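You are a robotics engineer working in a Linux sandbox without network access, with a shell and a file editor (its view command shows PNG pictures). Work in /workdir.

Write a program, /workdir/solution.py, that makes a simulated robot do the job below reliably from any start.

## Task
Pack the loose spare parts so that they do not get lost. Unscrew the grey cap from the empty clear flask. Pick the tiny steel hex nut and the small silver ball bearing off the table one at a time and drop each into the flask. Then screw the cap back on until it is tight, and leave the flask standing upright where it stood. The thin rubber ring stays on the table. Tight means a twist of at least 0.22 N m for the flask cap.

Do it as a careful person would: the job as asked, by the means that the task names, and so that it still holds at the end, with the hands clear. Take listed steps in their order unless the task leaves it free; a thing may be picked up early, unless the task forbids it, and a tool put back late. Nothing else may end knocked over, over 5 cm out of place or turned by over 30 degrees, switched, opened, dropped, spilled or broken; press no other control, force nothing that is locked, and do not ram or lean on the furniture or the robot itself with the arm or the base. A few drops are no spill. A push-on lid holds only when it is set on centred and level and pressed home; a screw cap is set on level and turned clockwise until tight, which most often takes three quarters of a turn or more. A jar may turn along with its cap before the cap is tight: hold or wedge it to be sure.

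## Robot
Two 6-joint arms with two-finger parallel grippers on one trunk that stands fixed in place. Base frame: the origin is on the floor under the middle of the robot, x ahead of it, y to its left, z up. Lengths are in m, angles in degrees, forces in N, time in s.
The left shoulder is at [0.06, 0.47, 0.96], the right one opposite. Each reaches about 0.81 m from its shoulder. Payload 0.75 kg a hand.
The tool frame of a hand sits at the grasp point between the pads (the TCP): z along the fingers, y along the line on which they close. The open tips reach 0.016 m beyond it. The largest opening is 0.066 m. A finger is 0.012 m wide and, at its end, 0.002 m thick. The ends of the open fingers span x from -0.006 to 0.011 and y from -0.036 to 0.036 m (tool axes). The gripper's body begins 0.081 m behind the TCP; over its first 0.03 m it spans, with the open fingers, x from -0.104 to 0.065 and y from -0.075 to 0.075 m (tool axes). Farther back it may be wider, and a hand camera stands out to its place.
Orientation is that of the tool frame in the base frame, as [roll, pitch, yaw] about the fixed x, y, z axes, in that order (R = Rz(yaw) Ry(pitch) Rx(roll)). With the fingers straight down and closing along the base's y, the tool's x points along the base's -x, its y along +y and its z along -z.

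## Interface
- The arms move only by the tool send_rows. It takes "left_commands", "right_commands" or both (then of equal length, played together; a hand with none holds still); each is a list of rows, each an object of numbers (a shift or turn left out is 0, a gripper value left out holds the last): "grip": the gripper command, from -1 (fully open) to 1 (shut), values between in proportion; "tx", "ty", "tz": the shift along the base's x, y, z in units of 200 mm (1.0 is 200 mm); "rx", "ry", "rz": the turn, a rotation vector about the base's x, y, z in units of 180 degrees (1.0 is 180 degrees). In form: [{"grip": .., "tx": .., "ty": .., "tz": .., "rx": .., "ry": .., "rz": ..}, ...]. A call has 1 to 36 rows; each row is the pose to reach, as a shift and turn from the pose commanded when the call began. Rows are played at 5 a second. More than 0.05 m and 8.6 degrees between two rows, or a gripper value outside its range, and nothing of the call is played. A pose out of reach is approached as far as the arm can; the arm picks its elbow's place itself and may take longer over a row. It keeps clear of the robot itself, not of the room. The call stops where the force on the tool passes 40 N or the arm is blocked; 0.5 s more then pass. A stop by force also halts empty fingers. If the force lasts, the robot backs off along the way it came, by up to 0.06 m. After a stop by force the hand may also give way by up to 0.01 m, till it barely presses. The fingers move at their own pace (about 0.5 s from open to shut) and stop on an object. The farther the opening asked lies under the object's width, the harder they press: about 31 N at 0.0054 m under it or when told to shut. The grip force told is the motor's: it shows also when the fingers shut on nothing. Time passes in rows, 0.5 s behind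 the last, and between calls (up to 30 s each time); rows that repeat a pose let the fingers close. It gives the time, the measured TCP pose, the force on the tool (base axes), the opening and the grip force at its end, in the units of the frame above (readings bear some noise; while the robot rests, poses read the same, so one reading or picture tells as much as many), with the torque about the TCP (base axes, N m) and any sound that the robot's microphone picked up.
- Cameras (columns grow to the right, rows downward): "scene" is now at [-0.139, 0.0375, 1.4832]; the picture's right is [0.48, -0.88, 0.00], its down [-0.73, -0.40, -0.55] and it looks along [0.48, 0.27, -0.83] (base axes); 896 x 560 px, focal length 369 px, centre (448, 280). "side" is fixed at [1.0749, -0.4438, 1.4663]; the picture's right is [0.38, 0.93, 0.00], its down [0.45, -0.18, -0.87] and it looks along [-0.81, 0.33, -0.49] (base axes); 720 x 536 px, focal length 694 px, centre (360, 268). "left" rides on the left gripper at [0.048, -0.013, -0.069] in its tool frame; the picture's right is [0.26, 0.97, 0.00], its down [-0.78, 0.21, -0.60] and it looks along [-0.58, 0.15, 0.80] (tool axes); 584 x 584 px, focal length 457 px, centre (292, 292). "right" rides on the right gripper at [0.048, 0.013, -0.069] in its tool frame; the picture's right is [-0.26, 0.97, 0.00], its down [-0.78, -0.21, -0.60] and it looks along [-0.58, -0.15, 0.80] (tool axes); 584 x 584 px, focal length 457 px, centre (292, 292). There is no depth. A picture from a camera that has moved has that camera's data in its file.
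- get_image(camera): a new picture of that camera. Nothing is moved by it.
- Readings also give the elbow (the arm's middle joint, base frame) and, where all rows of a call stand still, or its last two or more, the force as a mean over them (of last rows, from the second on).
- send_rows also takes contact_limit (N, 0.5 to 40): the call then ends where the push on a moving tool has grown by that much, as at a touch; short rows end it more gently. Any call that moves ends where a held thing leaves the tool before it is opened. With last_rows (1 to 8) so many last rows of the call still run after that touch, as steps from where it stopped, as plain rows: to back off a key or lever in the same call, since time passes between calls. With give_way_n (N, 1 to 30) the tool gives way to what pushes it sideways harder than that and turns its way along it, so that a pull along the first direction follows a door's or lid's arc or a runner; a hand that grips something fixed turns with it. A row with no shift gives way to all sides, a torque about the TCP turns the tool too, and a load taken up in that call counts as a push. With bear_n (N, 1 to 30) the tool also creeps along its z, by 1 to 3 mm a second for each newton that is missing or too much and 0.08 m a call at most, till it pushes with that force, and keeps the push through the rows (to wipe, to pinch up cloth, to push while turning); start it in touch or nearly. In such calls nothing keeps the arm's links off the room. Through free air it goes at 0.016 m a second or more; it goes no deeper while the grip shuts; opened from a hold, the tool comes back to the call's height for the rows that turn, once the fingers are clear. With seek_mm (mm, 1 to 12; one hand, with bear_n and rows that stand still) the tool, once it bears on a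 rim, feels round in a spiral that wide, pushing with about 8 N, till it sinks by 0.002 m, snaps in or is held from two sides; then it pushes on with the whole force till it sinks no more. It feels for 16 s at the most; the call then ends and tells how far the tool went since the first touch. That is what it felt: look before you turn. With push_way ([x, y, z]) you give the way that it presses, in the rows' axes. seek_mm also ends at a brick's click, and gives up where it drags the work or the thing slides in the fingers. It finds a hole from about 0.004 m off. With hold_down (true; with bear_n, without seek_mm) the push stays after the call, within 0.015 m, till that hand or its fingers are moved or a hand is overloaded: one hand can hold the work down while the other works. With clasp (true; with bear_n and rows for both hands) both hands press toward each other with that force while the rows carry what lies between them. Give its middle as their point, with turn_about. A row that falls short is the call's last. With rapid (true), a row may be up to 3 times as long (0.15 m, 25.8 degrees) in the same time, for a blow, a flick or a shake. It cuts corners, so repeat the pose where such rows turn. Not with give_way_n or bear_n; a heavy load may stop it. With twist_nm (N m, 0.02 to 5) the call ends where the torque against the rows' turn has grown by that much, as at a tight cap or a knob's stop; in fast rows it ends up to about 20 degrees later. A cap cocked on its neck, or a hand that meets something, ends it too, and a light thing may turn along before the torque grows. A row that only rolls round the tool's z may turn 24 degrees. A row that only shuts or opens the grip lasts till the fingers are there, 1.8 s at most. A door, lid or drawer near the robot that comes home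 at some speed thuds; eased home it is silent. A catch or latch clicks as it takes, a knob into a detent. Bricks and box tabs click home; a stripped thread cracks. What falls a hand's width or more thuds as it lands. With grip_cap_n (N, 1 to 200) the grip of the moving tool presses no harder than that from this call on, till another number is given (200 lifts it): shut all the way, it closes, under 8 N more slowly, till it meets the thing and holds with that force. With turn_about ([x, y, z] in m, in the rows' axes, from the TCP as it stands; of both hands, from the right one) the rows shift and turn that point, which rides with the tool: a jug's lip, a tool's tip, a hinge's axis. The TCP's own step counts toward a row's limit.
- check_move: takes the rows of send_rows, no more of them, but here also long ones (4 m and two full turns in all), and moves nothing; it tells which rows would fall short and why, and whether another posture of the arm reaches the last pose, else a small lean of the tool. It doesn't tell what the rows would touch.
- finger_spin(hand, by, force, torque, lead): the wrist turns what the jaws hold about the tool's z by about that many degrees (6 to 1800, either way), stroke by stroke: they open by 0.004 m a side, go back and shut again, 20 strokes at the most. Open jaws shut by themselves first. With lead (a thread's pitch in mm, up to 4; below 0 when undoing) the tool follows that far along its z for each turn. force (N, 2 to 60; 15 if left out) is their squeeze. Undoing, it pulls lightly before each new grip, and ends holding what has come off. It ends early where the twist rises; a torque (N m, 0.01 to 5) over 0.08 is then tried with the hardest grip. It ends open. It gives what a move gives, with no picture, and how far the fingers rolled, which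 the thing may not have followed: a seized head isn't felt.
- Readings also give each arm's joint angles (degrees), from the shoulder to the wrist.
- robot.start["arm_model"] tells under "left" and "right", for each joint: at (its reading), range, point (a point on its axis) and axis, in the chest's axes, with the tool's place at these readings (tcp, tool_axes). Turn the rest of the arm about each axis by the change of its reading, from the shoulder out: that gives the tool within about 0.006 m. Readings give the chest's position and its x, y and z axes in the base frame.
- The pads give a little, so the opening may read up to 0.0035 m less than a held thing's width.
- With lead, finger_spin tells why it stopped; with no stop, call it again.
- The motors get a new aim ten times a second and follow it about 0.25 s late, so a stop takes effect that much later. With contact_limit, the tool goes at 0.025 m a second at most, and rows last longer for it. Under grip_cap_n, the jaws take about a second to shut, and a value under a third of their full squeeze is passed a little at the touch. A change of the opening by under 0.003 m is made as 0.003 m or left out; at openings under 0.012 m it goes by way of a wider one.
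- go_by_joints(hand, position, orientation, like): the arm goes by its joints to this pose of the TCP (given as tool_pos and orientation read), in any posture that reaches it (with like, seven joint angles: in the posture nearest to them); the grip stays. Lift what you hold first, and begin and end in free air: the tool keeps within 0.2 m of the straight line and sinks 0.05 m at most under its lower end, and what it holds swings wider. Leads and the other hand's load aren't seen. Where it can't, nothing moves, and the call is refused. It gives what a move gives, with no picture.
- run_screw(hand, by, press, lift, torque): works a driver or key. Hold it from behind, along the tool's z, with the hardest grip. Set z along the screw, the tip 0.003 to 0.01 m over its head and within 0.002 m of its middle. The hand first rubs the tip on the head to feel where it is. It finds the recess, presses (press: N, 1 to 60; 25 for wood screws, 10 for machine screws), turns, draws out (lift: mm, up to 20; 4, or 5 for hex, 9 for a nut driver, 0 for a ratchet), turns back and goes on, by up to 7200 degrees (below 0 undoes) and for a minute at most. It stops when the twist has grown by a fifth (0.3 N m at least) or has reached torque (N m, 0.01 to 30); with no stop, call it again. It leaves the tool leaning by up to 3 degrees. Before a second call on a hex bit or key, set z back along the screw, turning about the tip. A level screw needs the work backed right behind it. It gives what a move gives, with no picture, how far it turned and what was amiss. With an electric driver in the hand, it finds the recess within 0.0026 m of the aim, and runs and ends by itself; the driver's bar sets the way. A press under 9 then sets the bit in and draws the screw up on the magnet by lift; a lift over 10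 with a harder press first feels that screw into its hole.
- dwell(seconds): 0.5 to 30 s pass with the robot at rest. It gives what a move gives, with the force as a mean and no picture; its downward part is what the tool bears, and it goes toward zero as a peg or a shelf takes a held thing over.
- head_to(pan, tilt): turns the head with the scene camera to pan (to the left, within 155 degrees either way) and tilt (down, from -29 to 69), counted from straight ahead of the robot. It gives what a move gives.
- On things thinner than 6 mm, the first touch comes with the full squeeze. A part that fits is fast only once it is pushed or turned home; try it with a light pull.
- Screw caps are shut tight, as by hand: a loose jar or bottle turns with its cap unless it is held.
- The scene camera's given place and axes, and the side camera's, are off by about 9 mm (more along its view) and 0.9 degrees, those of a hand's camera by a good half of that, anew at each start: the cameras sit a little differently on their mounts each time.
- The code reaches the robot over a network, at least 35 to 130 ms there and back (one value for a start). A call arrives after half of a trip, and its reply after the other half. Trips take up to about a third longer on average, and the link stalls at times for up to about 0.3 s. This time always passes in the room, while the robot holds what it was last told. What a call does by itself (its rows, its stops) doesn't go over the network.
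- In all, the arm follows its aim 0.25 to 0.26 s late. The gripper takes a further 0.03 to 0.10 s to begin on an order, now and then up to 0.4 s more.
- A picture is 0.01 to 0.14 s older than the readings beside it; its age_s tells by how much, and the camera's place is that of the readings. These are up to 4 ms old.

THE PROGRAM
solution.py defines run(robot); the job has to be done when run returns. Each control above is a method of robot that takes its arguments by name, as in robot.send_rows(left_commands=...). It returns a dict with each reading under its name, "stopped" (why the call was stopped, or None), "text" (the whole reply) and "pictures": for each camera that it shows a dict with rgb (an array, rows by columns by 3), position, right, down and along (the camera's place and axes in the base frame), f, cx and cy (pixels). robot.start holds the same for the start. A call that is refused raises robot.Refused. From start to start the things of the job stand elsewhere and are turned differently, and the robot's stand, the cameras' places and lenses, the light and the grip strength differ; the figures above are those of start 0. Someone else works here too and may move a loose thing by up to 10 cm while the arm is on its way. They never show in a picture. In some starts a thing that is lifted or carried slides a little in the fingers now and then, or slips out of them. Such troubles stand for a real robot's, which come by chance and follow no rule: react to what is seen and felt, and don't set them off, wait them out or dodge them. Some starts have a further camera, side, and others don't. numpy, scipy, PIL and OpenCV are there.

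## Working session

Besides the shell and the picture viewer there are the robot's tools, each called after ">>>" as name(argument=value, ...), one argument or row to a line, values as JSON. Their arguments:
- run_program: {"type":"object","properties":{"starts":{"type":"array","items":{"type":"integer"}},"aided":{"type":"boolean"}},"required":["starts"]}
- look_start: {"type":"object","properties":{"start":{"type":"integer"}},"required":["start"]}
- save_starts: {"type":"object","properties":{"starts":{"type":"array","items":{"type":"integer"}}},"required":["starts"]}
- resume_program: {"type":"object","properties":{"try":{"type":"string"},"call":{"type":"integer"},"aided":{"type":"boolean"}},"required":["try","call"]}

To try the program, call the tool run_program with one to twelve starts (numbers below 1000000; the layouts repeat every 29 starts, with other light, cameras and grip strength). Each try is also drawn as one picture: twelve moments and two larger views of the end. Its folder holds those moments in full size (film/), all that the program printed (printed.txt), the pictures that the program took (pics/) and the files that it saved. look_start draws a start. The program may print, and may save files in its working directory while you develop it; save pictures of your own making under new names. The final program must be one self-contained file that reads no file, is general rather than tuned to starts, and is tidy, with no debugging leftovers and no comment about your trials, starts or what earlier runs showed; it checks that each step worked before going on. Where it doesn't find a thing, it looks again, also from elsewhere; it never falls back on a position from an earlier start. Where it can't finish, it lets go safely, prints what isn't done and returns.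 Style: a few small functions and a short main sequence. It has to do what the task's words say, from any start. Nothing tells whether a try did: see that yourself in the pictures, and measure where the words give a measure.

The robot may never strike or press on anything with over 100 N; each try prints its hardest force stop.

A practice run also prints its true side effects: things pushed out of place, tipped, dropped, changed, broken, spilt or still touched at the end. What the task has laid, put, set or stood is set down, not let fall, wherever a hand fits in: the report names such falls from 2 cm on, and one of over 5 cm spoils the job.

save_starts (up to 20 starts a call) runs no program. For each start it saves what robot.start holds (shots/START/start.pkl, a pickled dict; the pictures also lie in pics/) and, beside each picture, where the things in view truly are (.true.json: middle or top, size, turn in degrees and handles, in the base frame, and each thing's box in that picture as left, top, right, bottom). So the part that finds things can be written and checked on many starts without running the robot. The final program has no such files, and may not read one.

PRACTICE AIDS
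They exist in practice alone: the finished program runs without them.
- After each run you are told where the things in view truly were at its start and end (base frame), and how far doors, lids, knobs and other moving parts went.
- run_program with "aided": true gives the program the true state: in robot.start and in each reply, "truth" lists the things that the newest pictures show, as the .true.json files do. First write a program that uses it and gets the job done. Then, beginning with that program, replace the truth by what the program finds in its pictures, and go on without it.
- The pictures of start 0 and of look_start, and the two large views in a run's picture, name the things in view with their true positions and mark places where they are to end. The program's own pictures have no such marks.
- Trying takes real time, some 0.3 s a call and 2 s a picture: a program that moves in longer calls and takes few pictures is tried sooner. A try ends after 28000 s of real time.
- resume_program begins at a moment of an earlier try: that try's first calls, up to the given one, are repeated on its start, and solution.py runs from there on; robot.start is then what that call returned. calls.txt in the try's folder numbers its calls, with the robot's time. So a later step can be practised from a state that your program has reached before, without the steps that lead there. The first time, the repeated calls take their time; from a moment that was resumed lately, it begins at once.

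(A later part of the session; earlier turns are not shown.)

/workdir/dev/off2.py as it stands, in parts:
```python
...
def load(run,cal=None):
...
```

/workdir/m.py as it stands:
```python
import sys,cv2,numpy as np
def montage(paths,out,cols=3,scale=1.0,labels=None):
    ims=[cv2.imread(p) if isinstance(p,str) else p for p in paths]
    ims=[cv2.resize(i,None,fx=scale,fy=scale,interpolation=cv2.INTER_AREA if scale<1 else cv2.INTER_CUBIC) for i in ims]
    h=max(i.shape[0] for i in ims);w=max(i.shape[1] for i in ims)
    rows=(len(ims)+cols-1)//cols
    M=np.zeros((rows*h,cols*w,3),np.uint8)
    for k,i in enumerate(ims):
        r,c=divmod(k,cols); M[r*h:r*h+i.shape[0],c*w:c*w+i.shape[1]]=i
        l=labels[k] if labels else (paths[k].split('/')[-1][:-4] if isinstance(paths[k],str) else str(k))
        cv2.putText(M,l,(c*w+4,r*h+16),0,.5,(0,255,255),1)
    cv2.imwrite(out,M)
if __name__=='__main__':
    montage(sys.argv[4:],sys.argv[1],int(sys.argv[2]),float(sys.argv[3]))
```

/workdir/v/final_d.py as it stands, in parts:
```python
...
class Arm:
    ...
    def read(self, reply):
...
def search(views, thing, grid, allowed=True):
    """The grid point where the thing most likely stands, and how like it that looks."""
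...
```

View /workdir/chk.png

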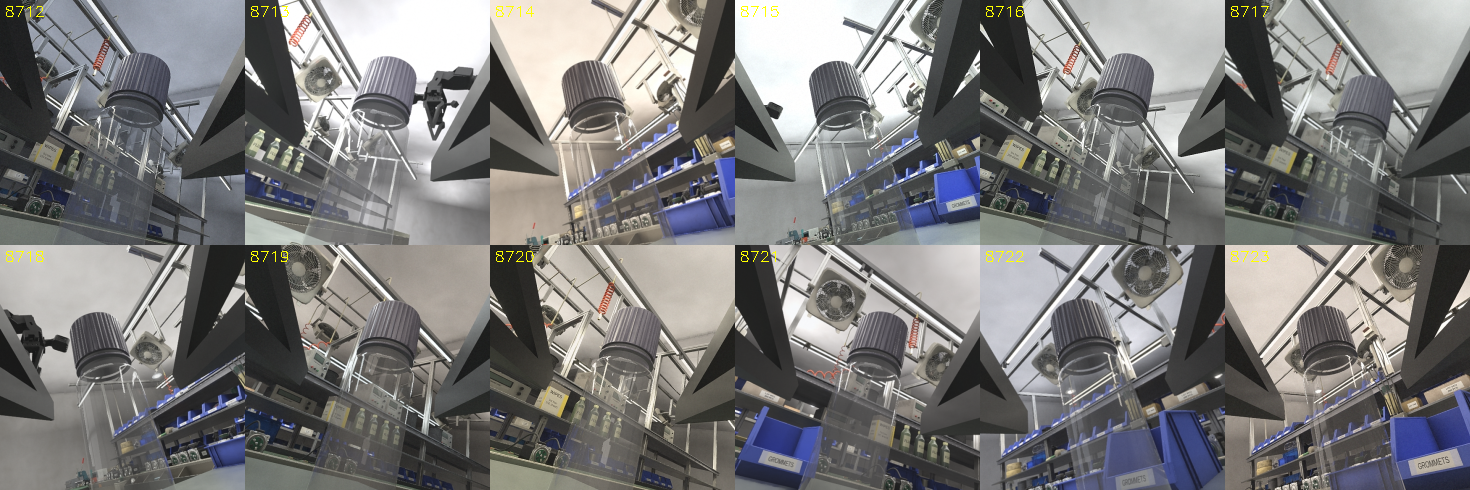

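>>> run_program(
  starts=[8724,8725,8726,8727,8728,11600,11601,11602,11603,11604,11605,11606],
)

```text
start 8724: the program ran to its end; ended at 406 s after 207 calls; force stops 0; side effects: none; picture: runs/067_start8724/film.png
truly, at the start (base frame, m): water flask middle [0.413, 0.053, 0.887], turned 146.0 degrees; small ball bearing middle [0.397, 0.126, 0.804], turned -85.0 degrees; steel nut middle [0.542, -0.165, 0.802], turned 69.0 degrees; flask cap middle [0.413, 0.053, 0.959], turned 146.0 degrees
truly, at the end (base frame, m): water flask middle [0.411, 0.049, 0.887], turned 151.0 degrees; small ball bearing middle [0.409, 0.047, 0.811], turned -126.0 degrees; steel nut middle [0.415, 0.063, 0.806], turned 108.0 degrees
The job is done.

start 8725: the program ran to its end; ended at 370 s after 187 calls; force stops 0; side effects: none; picture: runs/067_start8725/film.png
truly, at the start (base frame, m): water flask middle [0.494, 0.162, 0.887], turned 91.0 degrees; small ball bearing middle [0.344, 0.208, 0.804], turned 142.0 degrees; steel nut middle [0.61, -0.099, 0.802], turned 88.0 degrees; flask cap middle [0.494, 0.162, 0.959], turned 91.0 degrees
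truly, at the end (base frame, m): water flask middle [0.491, 0.165, 0.887], turned 92.0 degrees; small ball bearing middle [0.491, 0.164, 0.811], turned 131.0 degrees; steel nut middle [0.484, 0.152, 0.806], turned -151.0 degrees; flask cap middle [0.491, 0.165, 0.96], turned 146.0 degrees
The job is done.

start 8726: the program ran to its end; ended at 483 s after 252 calls; force stops 0; side effects: none; picture: runs/067_start8726/film.png
truly, at the start (base frame, m): water flask middle [0.495, -0.039, 0.887], turned 71.0 degrees; small ball bearing middle [0.38, 0.103, 0.804], turned -78.0 degrees; steel nut middle [0.564, -0.165, 0.802], turned -160.0 degrees; flask cap middle [0.495, -0.039, 0.959], turned 71.0 degrees
truly, at the end (base frame, m): water flask middle [0.493, -0.033, 0.887], turned 68.0 degrees; small ball bearing middle [0.488, -0.036, 0.808], turned -61.0 degrees; steel nut middle [0.5, -0.02, 0.806], turned -49.0 degrees
the bearing is not where it was; looking again
The job is done.

start 8727: the program ran to its end; ended at 536 s after 286 calls; force stops 0; side effects: none; picture: runs/067_start8727/film.png
truly, at the start (base frame, m): water flask middle [0.345, -0.059, 0.887], turned -75.0 degrees; small ball bearing middle [0.298, 0.024, 0.804], turned 138.0 degrees; steel nut middle [0.455, -0.206, 0.802], turned -42.0 degrees; flask cap middle [0.345, -0.059, 0.959], turned -75.0 degrees
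truly, at the end (base frame, m): water flask middle [0.341, -0.049, 0.887], turned -81.0 degrees; small ball bearing middle [0.344, -0.049, 0.812], turned -2.0 degrees
the bearing is not where it was; looking again
The job is done.

start 8728: the program ran to its end; ended at 361 s after 192 calls; force stops 0; side effects: none; picture: runs/067_start8728/film.png
truly, at the start (base frame, m): water flask middle [0.428, -0.012, 0.887], turned -148.0 degrees; small ball bearing middle [0.484, 0.138, 0.804], turned -47.0 degrees; steel nut middle [0.521, -0.094, 0.802], turned -13.0 degrees; flask cap middle [0.428, -0.012, 0.959], turned -148.0 degrees
truly, at the end (base frame, m): water flask middle [0.424, -0.008, 0.887], turned -137.0 degrees; small ball bearing middle [0.427, -0.009, 0.811], turned 72.0 degrees; steel nut middle [0.42, 0.006, 0.806], turned 177.0 degrees
The job is done.

start 11600: the program ran to its end; ended at 529 s after 277 calls; force stops 1, the hardest at 40 N; side effects: none; picture: runs/067_start11600/film.png
truly, at the start (base frame, m): water flask middle [0.466, 0.112, 0.887], turned -174.0 degrees; small ball bearing middle [0.399, 0.247, 0.804], turned -53.0 degrees; steel nut middle [0.592, 0.061, 0.802], turned 111.0 degrees; flask cap middle [0.466, 0.112, 0.959], turned -174.0 degrees
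truly, at the end (base frame, m): water flask middle [0.467, 0.108, 0.887], turned -175.0 degrees; small ball bearing middle [0.461, 0.105, 0.811], turned -171.0 degrees; steel nut middle [0.462, 0.116, 0.806], turned -37.0 degrees; flask cap middle [0.467, 0.108, 0.96], turned -123.0 degrees
the bearing is not where it was; looking again
The job is done.

start 11601: the program ran to its end; ended at 450 s after 243 calls; force stops 0; side effects: none; picture: runs/067_start11601/film.png
truly, at the start (base frame, m): water flask middle [0.361, -0.082, 0.887], turned -31.0 degrees; small ball bearing middle [0.439, 0.104, 0.804], turned -131.0 degrees; steel nut middle [0.474, -0.184, 0.802], turned -97.0 degrees; flask cap middle [0.361, -0.082, 0.959], turned -31.0 degrees; o-ring middle [0.525, -0.3, 0.801], turned -90.0 degrees
truly, at the end (base frame, m): water flask middle [0.36, -0.078, 0.887], turned -31.0 degrees; small ball bearing middle [0.358, -0.072, 0.811], turned -172.0 degrees; steel nut middle [0.366, -0.076, 0.806], turned -113.0 degrees; flask cap middle [0.36, -0.078, 0.96], turned 25.0 degrees
the nut is not where it was; looking again
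The job is done.

start 11602: the program ran to its end; ended at 382 s after 204 calls; force stops 0; side effects: none; picture: runs/067_start11602/film.png
truly, at the start (base frame, m): water flask middle [0.486, 0.02, 0.887], turned -140.0 degrees; small ball bearing middle [0.422, 0.181, 0.804], turned -90.0 degrees; steel nut middle [0.616, -0.118, 0.802], turned 68.0 degrees; flask cap middle [0.486, 0.02, 0.959], turned -140.0 degrees
truly, at the end (base frame, m): water flask middle [0.484, 0.025, 0.887], turned -139.0 degrees; small ball bearing middle [0.484, 0.024, 0.808], turned -68.0 degrees; steel nut middle [0.47, 0.034, 0.809], turned 58.0 degrees
The job is done.

start 11603: the program ran to its end; ended at 452 s after 246 calls; force stops 0; side effects: none; picture: runs/067_start11603/film.png
truly, at the start (base frame, m): water flask middle [0.305, 0.009, 0.887], turned 33.0 degrees; small ball bearing middle [0.321, 0.111, 0.804], turned -81.0 degrees; steel nut middle [0.419, -0.213, 0.802], turned 40.0 degrees; flask cap middle [0.305, 0.009, 0.959], turned 33.0 degrees; o-ring middle [0.486, -0.25, 0.801], turned -90.0 degrees
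truly, at the end (base frame, m): water flask middle [0.302, 0.012, 0.887], turned 33.0 degrees; small ball bearing middle [0.307, 0.016, 0.808], turned -131.0 degrees; steel nut middle [0.288, 0.017, 0.806], turned 140.0 degrees
the bearing is not where it was; looking again
The job is done.

start 11604: the program ran to its end; ended at 386 s after 204 calls; force stops 0; side effects: none; picture: runs/067_start11604/film.png
truly, at the start (base frame, m): water flask middle [0.263, 0.017, 0.887], turned 155.0 degrees; small ball bearing middle [0.278, 0.235, 0.804], turned 87.0 degrees; steel nut middle [0.35, -0.153, 0.802], turned -85.0 degrees; flask cap middle [0.263, 0.017, 0.959], turned 155.0 degrees
truly, at the end (base frame, m): water flask middle [0.262, 0.016, 0.887], turned 151.0 degrees; small ball bearing middle [0.263, 0.022, 0.808], turned -48.0 degrees; steel nut middle [0.257, -0.001, 0.809], turned 163.0 degrees
The job is done.

start 11605: the program ran to its end; ended at 909 s after 490 calls; force stops 0; side effects: none; picture: runs/067_start11605/film.png
truly, at the start (base frame, m): water flask middle [0.604, -0.107, 0.887], turned -172.0 degrees; small ball bearing middle [0.512, 0.113, 0.804], turned -37.0 degrees; steel nut middle [0.659, -0.201, 0.802], turned 126.0 degrees; flask cap middle [0.604, -0.107, 0.959], turned -172.0 degrees
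truly, at the end (base frame, m): water flask middle [0.605, -0.108, 0.887], turned -166.0 degrees; small ball bearing middle [0.613, -0.114, 0.818], turned 51.0 degrees; steel nut middle [0.879, -0.232, 0.805], turned 109.0 degrees
the nut slipped out of the fingers
the nut is not seen in the flask; looking again
no hand has room for the nut at [ 0.88 -0.22  0.8 ]; looking again
no hand has room for the nut at [ 0.88 -0.22  0.8 ]; looking again
no hand has room for the nut at [ 0.88 -0.22  0.8 ]; looking again
no hand has room for the nut at [ 0.88 -0.22  0.8 ]; looking again
no hand has room for the nut at [ 0.88 -0.22  0.8 ]; looking again
Not done: pack the nut

start 11606: the program ran to its end; ended at 475 s after 247 calls; force stops 0; side effects: none; picture: runs/067_start11606/film.png
truly, at the start (base frame, m): water flask middle [0.421, 0.093, 0.887], turned 176.0 degrees; small ball bearing middle [0.456, 0.207, 0.804], turned 90.0 degrees; steel nut middle [0.511, -0.067, 0.802], turned -60.0 degrees; flask cap middle [0.421, 0.093, 0.959], turned 176.0 degrees
truly, at the end (base frame, m): water flask middle [0.421, 0.09, 0.887], turned 175.0 degrees; small ball bearing middle [0.426, 0.092, 0.808], turned 66.0 degrees; steel nut middle [0.419, 0.076, 0.809], turned -32.0 degrees; flask cap middle [0.421, 0.09, 0.96], turned -126.0 degrees
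the nut is not where it was; looking again
The job is done.
```

```bash
cd /workdir && cat > dev/t44.py <<'E'
import glob,pickle,re,numpy as np
np.set_printoptions(precision=3,suppress=True,linewidth=200)
n=0
for f in sorted(glob.glob('runs/0[1236]*_start*/log.pkl')):
    txt=open(f.replace('.pkl','.txt')).read()
    n+=txt.count('==pack')
    if 'left the tool' not in txt and 'slipped' not in open(f.replace('log.pkl','printed.txt')).read(): continue
    L=pickle.load(open(f,'rb'))
    for i,(nm,k,o) in enumerate(L):
        if 'left the tool' in (o.get('stopped') or ''):
            side='left' if 'left hand' in o['stopped'] else 'right'; rows=k[side+'_commands']; w=L[i-1][2].get(side+'_grip_width')
            if 'grip' in rows[0] and abs(rows[-1]['tz'])<1e-3: continue
            j=i-1
            while j>0 and not any('grip' in r and r['grip']>.99 for r in L[j][1].get(side+'_commands',[])): j-=1
            what='steel nut' if w<.015 else 'small ball bearing' if w<.032 else 'flask cap'
            end=next((t for _,_,o2 in L[i+1:] for t in o2.get('truth',[]) if t['name']==what),None); p=np.array(o[side+'_tool_pos'])
            print(f.split('/')[1],what,'calls since grip',i-j,'t %.1f'%(o['time']-L[j][2]['time']),re.search(r'row \d+',o['stopped']).group(0),'of',len(rows),'z %.3f'%(p[2]-.8),end and 'went %.3f tilt %s'%(np.hypot(*(np.array(end['centre'])-p)[:2]),end['tilt']))
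print(n)
E
python3 dev/t44.py; grep -l "slipped" runs/0*/printed.txt | wc -l; grep -h "slipped" runs/0*/printed.txt | sort | uniq -c; sed -n 86,104p runs/067_start11605/calls.txt | tr '\n' ';'
```

```text
45
     36 the bearing slipped out of the fingers
     46 the nut slipped out of the fingers
86 160.8 s send_rows;87 163.9 s send_rows;88 171.8 s send_rows;89 174.6 s send_rows;90 176.4 s send_rows;91 178.3 s send_rows;92 184.8 s send_rows;93 187.5 s send_rows;94 189.4 s send_rows;95 191.4 s send_rows;96 195.7 s send_rows;97 197.6 s send_rows;98 199.8 s send_rows;99 206.3 s send_rows;100 206.4 s get_image;101 212.6 s send_rows;102 212.8 s get_image;103 215.7 s send_rows;104 215.8 s get_image;Traceback (most recent call last):
  File "/workdir/dev/t44.py", line 5, in <module>
    txt=open(f.replace('.pkl','.txt')).read()
        ~~~~^^^^^^^^^^^^^^^^^^^^^^^^^^
FileNotFoundError: [Errno 2] No such file or directory: 'runs/010_start13/log.txt'
```

```bash
cd /workdir && sed -i "s#runs/0\[1236\]\*_start\*/log.pkl#runs/0[236]*_start*/log.pkl#" dev/t44.py && python3 dev/t44.py; grep -l "slipped" runs/0*/printed.txt | cut -d/ -f2 | tr '\n' ' '
```

```text
028_start1 028_start13 028_start15 028_start17 028_start19 028_start2 028_start3 028_start4 028_start5 028_start6 028_start7 028_start9 029_start1 029_start10 029_start11 029_start12 029_start13 029_start14 029_start16 029_start18 029_start19 029_start2 029_start8 029_start9 030_start10 030_start13 030_start18 030_start20 030_start21 030_start22 030_start23 030_start24 030_start25 030_start26 030_start27 030_start28 032_start1212 033_start2900 033_start2908 037_start2903 038_start5810 039_start5823 053_start8702 053_start8703 067_start11605 Traceback (most recent call last):
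  File "/workdir/dev/t44.py", line 5, in <module>
    txt=open(f.replace('.pkl','.txt')).read()
        ~~~~^^^^^^^^^^^^^^^^^^^^^^^^^^
FileNotFoundError: [Errno 2] No such file or directory: 'runs/020_start21/log.txt'
```

```bash
cd /workdir && cmp solution.py v/final_d.py && echo same && ls && ls runs 2>/dev/null | tail -5; cat ends.py; cat build.sh
```

```text
same
__pycache__
an1.py
brief.sh
build.sh
chk.png
chk2903.png
chk5827.png
chk707.png
chk707b.png
chk_end.png
chk_last.png
cnt
dev
drops.txt
ends.py
held.pkl
held.png
held2.pkl
m.py
pics
runs
s2918.png
shots
solution.py
start0
sum.sh
tl.sh
v
067_start8724
067_start8725
067_start8726
067_start8727
067_start8728
import sys,glob,cv2,os
from m import montage
ims=[];lab=[]
for r in sorted(glob.glob('runs/%s_start*'%sys.argv[1])):
    f=max(glob.glob(r+'/pics/*.png'),key=lambda p:int(os.path.basename(p).split('_')[0])); ims.append(cv2.imread(f)[::-1,::-1].copy()); lab.append(r.split('start')[1])
montage(ims,'chk.png',6,.42,lab)
#!/bin/sh
# ./build.sh [final | extra.py]
cd /workdir
if [ "$1" = final ]; then cat dev/p[0-9]_*.py > solution.py; else cat dev/p[0-9]_*.py dev/trailer.py $1 > solution.py; fi
python3 -m py_compile solution.py && wc -l solution.py
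```

```bash
cd /workdir && sed -n 1,520p solution.py
```

```text
"""Packs a hex nut and a ball bearing into a screw-capped flask.

One arm holds the flask from the side while the other works the cap from above. The joints are
soft and read a few degrees off, so the arms first calibrate themselves from their own pictures,
and each grasp is steered by the camera of the hand that makes it. Lengths in m, angles in rad.
"""
import contextlib
import itertools
from collections import namedtuple

import cv2
import numpy as np
from scipy.spatial.transform import Rotation

UP = np.array([0.0, 0.0, 1.0])
SIDES = ("left", "right")
JOINTS = [0, 1, 3, 4, 5, 6]   # the third entry of a joint reading is a dummy
FULL_OPEN = 0.066
PARK = np.radians([0, -25, 100, 0, 105, 0])
SURVEY = np.radians([[9, -24, 119, 19, 46, 27], [37, 11, 73, 9, 47, 113], [69, -11, 94, 8, 77, 39],
                     [57, -30, 99, -3, 106, 50], [58, -14, 108, -51, 101, -22], [54, -16, 101, -22, 112, -34],
                     [60, 19, 48, -17, 92, 12], [43, -19, 84, 19, 108, 20], [18, -15, 83, 45, 109, 38],
                     [15, 6, 79, 24, 108, 33]])

# The hand in its tool frame: spheres (x, y, z, radius) that cover it, the corners of a finger
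# (y counted from its inner face), and the leading corners of both open fingers.
HAND = np.array([[0.004, 0.034, 0.007, 0.009], [0.003, 0.04, -0.015, 0.014], [0, 0.046, -0.045, 0.024],
                 [0, 0.055, -0.085, 0.033], [0, 0, -0.1, 0.05], [0.045, 0, -0.09, 0.03], [-0.055, 0, -0.11, 0.035],
                 [-0.095, 0, -0.11, 0.04], [0, 0, -0.15, 0.05]])
HAND = np.r_[HAND, HAND[:4] * [1, -1, 1, 1]]
FINGER = np.array([[0.0087, 0, 0.016], [0.0087, 0.002, 0.016], [0, 0, 0.016],
                   [0.022, 0, -0.05], [0.022, 0.03, -0.05], [-0.022, 0, -0.05], [-0.022, 0.03, -0.05]])
TIPS = np.array([[0.0086, -0.033, 0.016], [0.0086, 0.033, 0.016]])

# A thing is known by the radii of its round edges, at a level over its foot, and by bare table around it.
Thing = namedtuple("Thing", "name width height level rings alone")
FLASK = Thing("flask", 0.048, 0.177, 0.1395, (0.0189, 0.022), False)
CAP = Thing("cap", 0.044, 0.036, 0.036, (0.0218,), False)
BEARING = Thing("bearing", 0.028, 0.008, 0.0085, (0.0052, 0.008, 0.0116, 0.014), False)
NUT = Thing("nut", 0.011, 0.005, 0.005, (0.0052,), True)
RING = Thing("ring", 0.022, 0.002, 0.002, (0.01,), True)
TABLE = 0.8     # about the height of the table top; each thing's own foot is measured
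RIM = 0.174     # height of the flask's mouth
SEAT = 0.141    # height of the tight cap's foot

# How a thing is taken: at what height over its foot, by what point of the tool, with what opening, and
# how far back along the fingers the hand stops to look.
Grasp = namedtuple("Grasp", "height point opening backs")
GRASPS = {FLASK: Grasp(0.087, np.array([0.0025, 0, 0.004]), FULL_OPEN, (0.1, 0.055)),
          CAP: Grasp(0.0, np.array([0, 0, 0.025]), FULL_OPEN, (0.07, 0.038)),
          BEARING: Grasp(0.0, np.array([0.0055, 0, 0.016]), 0.048, (0.12, 0.025)),
          NUT: Grasp(0.0, np.array([0.0055, 0, 0.014]), 0.03, (0.12, 0.025))}
SIDEWAYS = np.radians(81)   # lean of the hand that holds the flask
WOUND = np.radians(160)     # yaw of the hand that is ready for a full stroke of the cap
STROKE = np.radians(166)    # the wrist turns this far to either side
BENT = np.radians(50)       # with a straighter elbow, the joints' friction reads as a great force
FIRM = 0.3                  # N m of twist that count as tight, with a margin for the wrist's friction
ASIDES = 0.0014 * np.array([[0, 0, 0], [0, 0, 0], [1, 0, 0], [-1, 0, 0], [0, 1, 0], [0, -1, 0]])
LEANS = np.radians([0, 10, 20, 30, 40, 50, 60])
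YAWS = np.radians([0, 30, -30, 60, -60, 90, -90, 120, -120, 155, -155])


class Trouble(Exception):
    """A step did not work."""


def unit(v):
    return np.asarray(v, float) / np.linalg.norm(v)


def apart(a, b):
    """Distance as seen from above."""
    return np.linalg.norm(np.asarray(a)[..., :2] - np.asarray(b)[..., :2], axis=-1)


def turn(vector):
    """Rotation matrix of a rotation vector."""
    return cv2.Rodrigues(np.asarray(vector, float))[0]


def turn_vector(matrix):
    return Rotation.from_matrix(matrix).as_rotvec()


# ---------------------------------------------------------------- arms

class Arm:
    """Kinematics and motion of one arm. Its poses are true ones: readings plus calibrated offsets."""

    def __init__(self, rig, side, errors):
        model, chest = rig.robot.start["arm_model"][side], np.array(rig.robot.start["chest position"])
        self.rig, self.side = rig, side
        self.errors = errors      # joint offsets (6), camera shift (3) and turn (3)
        self.lead = np.zeros(6)   # how far the command stands ahead of each joint
        self.load = None          # the thing in its fingers,
        self.point = self.lean = None   # the point of the tool where that sits, and the lean it was taken with
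        self.at = np.radians(model["at"])[JOINTS]
        self.axes = np.array([unit(model["axis"][j]) for j in JOINTS])
        self.points = np.array(model["point"])[JOINTS] + chest
        self.limits = np.radians(model["range"])[JOINTS].T
        self.tcp = np.array(model["tcp"]) + chest
        self.frame = Rotation.from_matrix(np.transpose(model["tool_axes"])).as_matrix()
        self.shoulder = self.points[1]
        self.sense = np.sign(self.axes[5] @ self.frame[:, 2])   # the last joint's way that turns a cap shut
        self.read(rig.robot.start)

    def chain(self, q):
        """Tool pose for these joint angles, with the joints' axes and points."""
        rot, shift, axes, points = np.eye(3), np.zeros(3), [], []
        for axis, point, angle in zip(self.axes, self.points, q - self.at):
            axes.append(rot @ axis)
            points.append(rot @ point + shift)
            step = turn(axis * angle)
            shift, rot = shift + rot @ (point - step @ point), rot @ step
        return rot @ self.tcp + shift, rot @ self.frame, np.array(axes), np.array(points)

    def invert(self, p, rot, q):
        """Joint angles near q whose chain gives this pose, or None."""
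        for _ in range(30):
            p0, rot0, axes, points = self.chain(q)
            miss = np.r_[p - p0, turn_vector(rot @ rot0.T)]
            if np.abs(miss).max() < 2e-5:
                return q
            jac = np.hstack([np.cross(axes, p0 - points), axes]).T
            step = np.linalg.solve(jac.T @ jac + 1e-5 * np.eye(6), jac.T @ miss)
            q = np.clip(q + step * min(1, 0.3 / np.abs(step).max()), self.limits[0] - 0.1, self.limits[1] + 0.1)
        return None

    def read(self, reply):
        rough = np.radians(reply[self.side + "_joint angles"])[JOINTS]
        rot = Rotation.from_euler("xyz", reply[self.side + "_orientation"], degrees=True).as_matrix()
        fine = self.invert(np.array(reply[self.side + "_tool_pos"]), rot, rough)
        self.q = fine if fine is not None and np.abs(fine - rough).max() < 0.004 else rough
        self.width = reply[self.side + "_grip_width"]
        self.force = np.array(reply[self.side + "_wrist_force"])
        self.twist = float(np.dot(reply[self.side + "_wrist_torque"], rot[:, 2]))

    def pose(self, q=None):
        return self.chain((self.q if q is None else q) + self.errors[:6])[:2]

    def spheres(self, q):
        """Middles and radii of spheres that cover hand and forearm."""
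        p, rot, _, points = self.chain(q + self.errors[:6])
        return np.r_[p + HAND[:, :3] @ rot.T, np.linspace(points[4], points[2], 6)], np.r_[HAND[:, 3], [0.045] * 6]

    def solve(self, p, rot, seed):
        """Joint readings at which the tool truly has this pose, or None if it is out of easy reach."""
        true = self.invert(p, rot, seed + self.errors[:6])
        if true is None:
            return None
        q = true - self.errors[:6]
        return q if np.all((q > self.limits[0] + 0.05) & (q < self.limits[1] - 0.05)) and q[2] > 0.5 else None

    def posture(self, target, point, lean, yaw):
        """Joint readings that bring a point of the tool to the target, or None.

        The fingers point down, then lean toward the heading of the target from the shoulder plus the yaw."""
        heading = np.arctan2(*(target - self.shoulder)[1::-1])
        rot = turn(UP * (heading + yaw)) @ turn([0, np.pi - lean, 0])
        seed = np.array([heading * self.axes[0, 2], 0.2, 1.3, 0, 1.3 - lean * 1.2, -self.sense * yaw])
        return self.solve(target - rot @ point, rot, seed)

    def levers(self, q):
        """Lever of the arm's weight about each joint."""
        p, _, axes, points = self.chain(q)
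        return -np.cross(axes, (p + points[4]) / 2 - points)[:, 2]

    def friction(self, q):
        """How far the command leads each joint while it slides."""
        return np.radians([0.15, 0.25 + 1.7 * abs(self.levers(q)[1]), 0.35, 0.13, 0.22, 0.13])

    def aim(self, q):
        """The command that carries the arm's weight at q."""
        return q - np.radians([0, 2.8, 1.5, 0, 0, 0]) * self.levers(q)

    def steps(self, start, end, pace):
        """Joint angles on the straight way from start to end that lie at most a row apart."""
        poses = [self.chain(q)[:2] for q in np.linspace(start, end, 5)]
        size = max(max(np.linalg.norm(a[0] - b[0]) / 0.04, np.linalg.norm(turn_vector(a[1] @ b[1].T)) / 0.135)
                   for a, b in zip(poses, poses[1:]))
        return list(np.linspace(start, end, 2 + int(4 * size / pace))[1:])

    def follow(self, path, opening=None, rest=1, pace=1.0, **limits):
        """Moves through these joint readings, leading each joint by its friction. Tells if a limit ended the move."""
        lead, last, aims = self.lead, self.q, [self.aim(self.q) + self.lead]
        for q in path:
            way = np.sign(q - last) * (np.abs(q - last) > 5e-4)
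            lead, last = np.where(way == 0, lead, way * np.maximum(self.friction(q), way * lead)), q
            aims += self.steps(aims[-1], self.aim(q) + lead, pace)
        poses = [self.chain(aim)[:2] for aim in aims + aims[-1:] * rest]
        for first in range(0, len(poses) - 1, 36):
            (p0, rot0), *ahead = poses[first:first + 37]
            moves = [np.r_[(p - p0) / 0.2, turn_vector(rot @ rot0.T) / np.pi] for p, rot in ahead]
            rows = [dict(zip(("tx", "ty", "tz", "rx", "ry", "rz"), move.tolist())) for move in moves]
            if opening is not None:
                rows[0]["grip"] = 1 - 2 * min(opening / FULL_OPEN, 1)
            stopped = self.rig.call("send_rows", **{self.side + "_commands": rows}, **limits)["stopped"]
            if stopped:
                self.lead = np.zeros(6)
                if not limits:
                    raise Trouble(f"the {self.side} arm was {stopped}")
                return True
        stuck = self.friction(self.q) * 1.15 + np.radians(0.12)
        self.lead = np.clip(aims[-1] - self.aim(self.q), -stuck, stuck)
        return False

    def line(self, p, rot=None, step=0.012, **options):
        """Moves the tool along a straight line, by about this step a row."""
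        p0, rot0 = self.pose()
        change = np.zeros(3) if rot is None else turn_vector(rot @ rot0.T)
        count = 1 + int(max(np.linalg.norm(p - p0) / step, np.linalg.norm(change) / 0.09))
        path = [self.q]
        for part in np.arange(1, count + 1) / count:
            path.append(self.solve(p0 + part * (p - p0), turn(part * change) @ rot0, path[-1]))
            if path[-1] is None:
                raise Trouble(f"the {self.side} arm does not reach {np.round(p, 3)}")
        return self.follow(path[1:], **options)

    def settle(self, p, rot, within=0.001):
        """Corrects what friction left of a move, with as few joints as will do."""
        least = np.radians([0.06, 0.3, 0.2, 0.15, 0.35, 0.3])
        weight = np.r_[1 / within, 1 / within, 400, 50, 50, 30]
        for _ in range(6):
            p0, rot0, axes, points = self.chain(self.q + self.errors[:6])
            miss = np.r_[p - p0, turn_vector(rot @ rot0.T)] * weight
            if max(np.hypot(*miss[:2]), abs(miss[2]), np.hypot(*miss[3:5])) < 1:
                return
            jac = np.hstack([np.cross(axes, p0 - points), axes]).T * weight[:, None]
            options = []
            for used in list(itertools.product((0, 1), repeat=6))[1:]:
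                step = np.linalg.lstsq(jac * used, miss, rcond=None)[0]
                step = np.sign(step) * np.maximum(np.abs(step), least) * used
                options.append((np.sum((miss - jac @ step) ** 2) + np.sum((jac * least * used / 2) ** 2), step))
            self.follow([self.q + min(options, key=lambda option: option[0])[1]], rest=0)

    def grip(self, opening):
        """Opens or shuts the fingers. A stop halts them, but it also eases the arm, so they get a second go."""
        try:
            self.follow([self.q], opening, rest=4)
        except Trouble:
            self.follow([self.q], opening, rest=4)


class Rig:
    """The robot with its calibration."""

    def __init__(self, robot):
        self.robot = robot
        self.errors = np.zeros(30)   # of the left arm (12), the right arm (12) and the scene camera (6)
        self.arms = [Arm(self, side, self.errors[12 * i:12 * i + 12]) for i, side in enumerate(SIDES)]

    def call(self, name, **arguments):
        try:
            reply = getattr(self.robot, name)(**arguments)
        except self.robot.Refused as refusal:
            raise Trouble(f"{name} was refused: {refusal}") from refusal
        for arm in self.arms:
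            arm.read(reply)
        return reply

    def other(self, arm):
        return self.arms[arm is self.arms[0]]

    def look(self, arm=None):
        """A new picture of a hand's camera, or of the scene camera."""
        camera = arm.side if arm else "scene"
        return View(self.robot.get_image(camera=camera)["pictures"][camera], arm.errors if arm else self.errors[24:], arm)

    def survey(self, count):
        """Pictures of the table from all sides, from well above all that stands on it; each count has other sides."""
        shift = [0, -9, 7][count % 3]
        self.call("head_to", pan=shift, tilt=45)
        views = [self.look()]
        for arm in self.arms:
            for q in SURVEY:
                arm.follow([q + np.radians([shift, 0, 0, 0, 0, 0])], rest=2)
                views.append(self.look(arm))
            arm.follow([PARK])
        return views


# ---------------------------------------------------------------- pictures

class Grid:
    """A square of points on a level plane."""

    def __init__(self, middle, reach, step):
        self.middle, self.step, self.count = np.array(middle, float), step, 2 * int(reach / step) + 1
        self.corner = self.middle - np.array([1, 1, 0]) * step * (self.count // 2)
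        rows, columns = np.indices((self.count, self.count))
        self.points = np.float32(self.corner + step * np.dstack([columns, rows, 0 * rows]))

    def sample(self, image, points):
        cells = np.clip(np.rint((points - self.corner) / self.step), 0, self.count - 1).astype(int)
        return image[cells[..., 1], cells[..., 0]]


class View:
    """A picture and the pose of its camera, which follows the calibration."""

    def __init__(self, picture, errors, arm=None):
        self.rgb, self.f, self.errors, self.arm = picture["rgb"], picture["f"], errors, arm
        self.grey = cv2.cvtColor(self.rgb, cv2.COLOR_RGB2GRAY)
        self.centre = np.array([picture["cx"], picture["cy"]]) - 0.5
        self.place = np.array(picture["position"])
        self.axes = Rotation.from_matrix(np.transpose([picture[k] for k in ("right", "down", "along")])).as_matrix()
        self.fingers, self.things = [], []   # outlines that hide part of the picture, in the tool's and the base's frame
        if arm:
            self.q = arm.q
            p, rot = arm.chain(arm.q)[:2]
            self.place, self.axes = rot.T @ (self.place - p), rot.T @ self.axes
            self.fingers = [(FINGER + [0, arm.width / 2, 0]) * [1, side, 1] for side in (1, -1)]

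    def mount(self):
        """The camera's pose on what carries it."""
        return self.place + self.errors[-6:-3], turn(self.errors[-3:]) @ self.axes

    def pose(self):
        place, axes = self.mount()
        p, rot = self.arm.pose(self.q) if self.arm else (np.zeros(3), np.eye(3))
        return p + rot @ place, rot @ axes

    def project(self, points, camera):
        seen = (points - camera[0]) @ camera[1]
        return seen[..., :2] / np.maximum(seen[..., 2:], 1e-3) * self.f + self.centre

    def clear(self, margin):
        """The part of the picture that is not hidden."""
        mask = np.ones(self.grey.shape, np.uint8)
        for outlines, camera in (self.fingers, self.mount()), (self.things, self.pose()):
            for outline in outlines:
                cv2.fillConvexPoly(mask, cv2.convexHull(np.int32(self.project(outline, camera))), 0)
        return cv2.erode(mask, np.ones((2 * margin + 1,) * 2))

    def overlook(self, thing, spot):
        """Leaves out of account what the thing at this spot covers."""
        angles = np.linspace(0, 2 * np.pi, 12)
        foot = spot + thing.width / 2 * np.c_[np.cos(angles), np.sin(angles), 0 * angles]
        self.things.append(np.r_[foot, foot + UP * thing.height])

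    def flatten(self, image, grid, height=0.0):
        """The image as seen from straight above, were all it shows at this height over the grid."""
        p, rot = self.pose()
        lens = np.array([[self.f, 0, self.centre[0]], [0, self.f, self.centre[1]], [0, 0, 1]])
        warp = lens @ rot.T @ np.c_[[grid.step, 0, 0], [0, grid.step, 0], grid.corner + UP * height - p]
        flat = cv2.warpPerspective(np.float32(image), warp, (grid.count,) * 2, flags=cv2.INTER_LINEAR | cv2.WARP_INVERSE_MAP)
        cells = np.arange(grid.count, dtype=np.float32)
        return flat * (cells * float(warp[2, 0]) + cells[:, None] * float(warp[2, 1]) > -warp[2, 2])

    def edges(self, grid, height):
        """Flattened edges as complex numbers (twice their direction, a strength up to 1), and where they count."""
        pixels = float(grid.step * self.f / np.linalg.norm(grid.middle + UP * height - self.pose()[0]))
        smooth = cv2.GaussianBlur(np.float32(self.rgb), (0, 0), 0.6 * max(1, pixels))
        red, green, blue = cv2.split(np.log(smooth + 0.12 * float(self.grey.mean())))
        total, power = 0, 0
        for channel in (red + green + blue) / 3, 4 * ((red + blue) / 2 - green):
            flat = cv2.GaussianBlur(self.flatten(channel, grid, height), (0, 0), 0.7)
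            jump = (cv2.Sobel(flat, -1, 1, 0) + 1j * cv2.Sobel(flat, -1, 0, 1)) * 0.3 * abs(1 + 1.2j / pixels)
            total, power = total + jump * jump, power + jump.real ** 2 + jump.imag ** 2
        seen = cv2.erode(self.flatten(self.clear(6), grid, height), np.ones((7, 7))) > 0.99
        return total / (power + 0.12 ** 2) * seen, seen


def spread(image, kernel):
    return cv2.filter2D(np.float32(image), -1, np.float32(kernel / np.abs(kernel).sum()), borderType=cv2.BORDER_CONSTANT)


def likeness(view, thing, grid):
    """How much of the thing's round edges shows for each grid point it might stand on, and how much of them could."""
    ray = view.pose()[0] - grid.middle
    foot = complex(*ray[:2]) / ray[2] * thing.height if thing.alone and grid.step < 0.001 else 1e-9
    half = int((thing.rings[-1] + 0.012 + abs(foot)) / grid.step)
    y, x = np.mgrid[-half:half + 1, -half:half + 1] * grid.step
    top = x + 1j * y
    outline = top - foot * np.clip((top / foot).real, 0, 1)   # close by, the side of a lone thing shows as well
    ring = sum(np.exp(2j * np.angle(way) - ((np.abs(way) - r) / max(0.0005, 0.7 * grid.step)) ** 2) / r
               for r in thing.rings for way in (top, outline))
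    edges, seen = view.edges(grid, thing.level)
    score = (spread(edges.real, ring.real) + spread(edges.imag, ring.imag)) * 2 / np.pi
    if thing.alone:
        score -= spread(np.abs(edges), np.abs(np.abs(outline) - thing.rings[-1] - 0.007) < 0.004)
    return score, spread(seen, np.abs(ring))


def search(views, thing, grid, allowed=True):
    """The grid point where the thing most likely stands, and how like it that looks."""
    total, weights = 0, 0.3
    for view in views:
        score, seen = likeness(view, thing, grid)
        away = grid.points - np.float32(view.pose()[0])
        sharp = np.minimum(1, 0.4 ** 2 / np.einsum("ijk,ijk->ij", away, away)) * (seen > 0.8)
        total, weights = total + sharp * cv2.dilate(score, disc(5)), weights + sharp
    total = cv2.GaussianBlur(total / weights, (0, 0), 1.2) * allowed
    return np.float64(grid.points[np.unravel_index(total.argmax(), total.shape)]), total.max()


def pinpoint(view, thing, guess):
    """Where exactly the thing stands, and how like it that looks. Its size in the picture tells its depth."""
    ray = view.pose()[0] - guess - UP * thing.level
    scores, points = [], []
    for rise in np.linspace(-0.009, 0.009, 13):
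        grid = Grid(guess + ray / ray[2] * rise, thing.rings[-1] + 0.018, 0.0004)
        near = apart(grid.points, grid.middle) < 0.006
        scores.append(likeness(view, thing, grid)[0][near] - 0.03 * (rise / 0.006) ** 2)
        points.append(grid.points[near])
    scores, points = np.concatenate(scores), np.concatenate(points)
    best = scores.argmax()
    weights = np.maximum(scores - 0.85 * scores[best], 1e-9) ** 2 * (np.linalg.norm(points - points[best], axis=1) < 0.007)
    return weights @ points / weights.sum(), scores[best]


def askew(view, spot, closing):
    """Angle from the closing direction to the nearest one across the nut's corners, where the pads hold it best."""
    grid = Grid(spot, 0.015, 0.0003)
    edges = view.edges(grid, NUT.level)[0][apart(grid.points, spot) < 0.0075]
    return np.angle(-np.sum(edges ** 3) / complex(*closing[:2]) ** 6) / 6


def collar(view):
    """The lean that levels the held flask, and its foot in the tool's frame, from its dark collar as seen from below."""
    light = np.log(cv2.GaussianBlur(np.float32(view.grey), (0, 0), 1.2) + 10)
    middles = np.float32(np.mgrid[-60:-10, -1:2, -32:16].reshape(3, -1).T / 1000)
    angles, camera, fits = np.linspace(0, 2 * np.pi, 40, endpoint=False), [np.float32(part) for part in view.mount()], []
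    for lean in np.radians(np.arange(50, 111, 2.5)):
        axes, score = turn([0, np.pi - lean, 0]), 0
        circle = np.float32(np.c_[np.cos(angles), np.sin(angles), 0 * angles] @ axes)
        for radius, weight in zip(FLASK.rings, (-1, 2)):
            within, beyond = (cv2.remap(light, np.float32(view.project(middles[:, None] + circle * r, camera)), None,
                                        cv2.INTER_LINEAR, borderMode=cv2.BORDER_REPLICATE)
                              for r in (radius - 0.0004, radius + 0.0004))
            score += weight * np.tanh(4 * (beyond - within)).mean(axis=1)
        fits.append((score.max(), lean, middles[score.argmax()] - axes[2] * FLASK.level))
    return max(fits, key=lambda fit: fit[0])[1:]


def darkening(before, after, spot, part):
    """By how much a patch of the part's size has darkened on the flask's floor between two pictures."""
    grid = Grid(spot + UP * 0.006, 0.05, 0.001)
    ratio = np.log((before.flatten(before.grey, grid) + 10) / (after.flatten(after.grey, grid) + 10))
    ratio = cv2.GaussianBlur(ratio - np.median(ratio), (0, 0), part.width / 5 / grid.step)
    return ratio[apart(grid.points, spot) < 0.023 - part.width / 2].max()


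def largest(mask):
    """The largest connected part of a mask."""
    labels = cv2.connectedComponents(np.uint8(mask))[1]
    return labels == 1 + np.argmax(np.bincount(labels.ravel(), minlength=2)[1:])


def disc(size):
    return cv2.getStructuringElement(cv2.MORPH_ELLIPSE, (size, size))


def bare_table(view, grid):
    """Which grid points lie on the bare table top: the largest bright and even area in the picture."""
    bright = np.log(cv2.GaussianBlur(np.float32(view.rgb.min(axis=2)), (0, 0), 1) + 10)
    even = cv2.morphologyEx(bright, cv2.MORPH_GRADIENT, disc(3)) < 0.12
    flat = view.flatten(bright * even, grid)
    bare = largest(cv2.morphologyEx(np.uint8(flat > np.percentile(flat, 85) - 0.7), cv2.MORPH_OPEN, disc(11)))
    return cv2.morphologyEx(np.uint8(bare), cv2.MORPH_CLOSE, disc(25))


# ---------------------------------------------------------------- calibration

def fingertips(view, brightest):
    """Pixels of the fingers' leading corners in a picture where only the fingers are dark."""
    corners = []
    for tip in TIPS:
        guess, beyond = view.project(np.array([tip, tip + [0.001, -0.01 * tip[1], 0.001]]), view.mount())
        left, top = np.maximum(np.int32(guess) - 70, 0)
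        patch = cv2.resize(np.float32(brightest[top:top + 140, left:left + 140]), None, fx=4, fy=4)
        dark = np.argwhere(largest(patch < np.percentile(patch, [3, 60]).mean()))[:, ::-1] / 4 - 0.375 + [left, top]
        along = dark @ unit(beyond - guess)
        corners.append(dark[along > along.max() - 1].mean(axis=0))
    return np.array(corners)


def features(view):
    """Rays to the picture's distinct spots, in the camera's axes, their descriptors and their sizes."""
    points, codes = cv2.SIFT_create(2500, contrastThreshold=0.01).detectAndCompute(view.grey, view.clear(12))
    if len(points) < 2:
        return np.ones((2, 3)), np.zeros((2, 128)), np.ones(2)
    rays = np.c_[(np.array([point.pt for point in points]) - 0.25 - view.centre) / view.f, np.ones(len(points))]
    rays /= np.linalg.norm(rays, axis=1, keepdims=True)
    return rays, np.sqrt(codes / codes.sum(axis=1, keepdims=True)), np.array([point.size for point in points])


def skew(a, b, base):
    """Angle by which rays a and b, from two places that lie base apart, fail to meet."""
    return np.sum(np.cross(a, b) * base, axis=-1) / np.sqrt(np.sum(np.cross(a, base) ** 2 + np.cross(b, base) ** 2, axis=-1))


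def matches(views):
    """Spots seen in two pictures: the numbers of both views, the rays of both and the spots' sizes."""
    found, pairs = [features(view) for view in views], []
    for i, j in itertools.combinations(range(len(views)), 2):
        (p, rot), (p2, rot2) = views[i].pose(), views[j].pose()
        unlike = 1 - found[i][1] @ found[j][1].T
        mate, two = unlike.argmin(axis=1), np.partition(unlike, 1, axis=1)[:, :2]
        a, b, size = found[i][0], found[j][0][mate], np.hypot(found[i][2], found[j][2][mate])
        good = (two[:, 0] < np.minimum(0.64 * two[:, 1], 0.18)) & (unlike.argmin(axis=0)[mate] == np.arange(len(mate)))
        good = np.flatnonzero(good & (np.abs(skew(a @ rot.T, b @ rot2.T, p2 - p)) < 0.12))
        if len(good) >= 10:
            flat = [rays[good, :2] / rays[good, 2:] for rays in (a, b)]
            fits = cv2.findEssentialMat(*flat, np.eye(3), cv2.RANSAC, 0.999, 0.002)[1]
            if fits is not None and fits.sum() >= 10:
                pairs += [(i, j, a[k], b[k], size[k]) for k in good[fits.ravel() > 0][::1 + fits.sum() // 60]]
    if len(pairs) < 100:
        raise Trouble("the pictures have too little in common to calibrate the arms")
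    return [np.array(column) for column in zip(*pairs)]


def calibrate(rig, views):
    """Finds the joint offsets and camera mounts with which all pictures agree."""
    hands = [[view for view in views if view.arm is arm] for arm in rig.arms]
    tips = [(own[0], fingertips(own[0], np.max([view.grey for view in own], axis=0))) for own in hands]
    i, j, a, b, size = matches(views)
    usual = np.r_[np.tile([0.02, 0.008, 0.008, 0.05, 0.04, 0.04] + [0.004] * 3 + [0.008] * 3, 2), [0.01] * 3, [0.015] * 3]

    def misses(errors):
```

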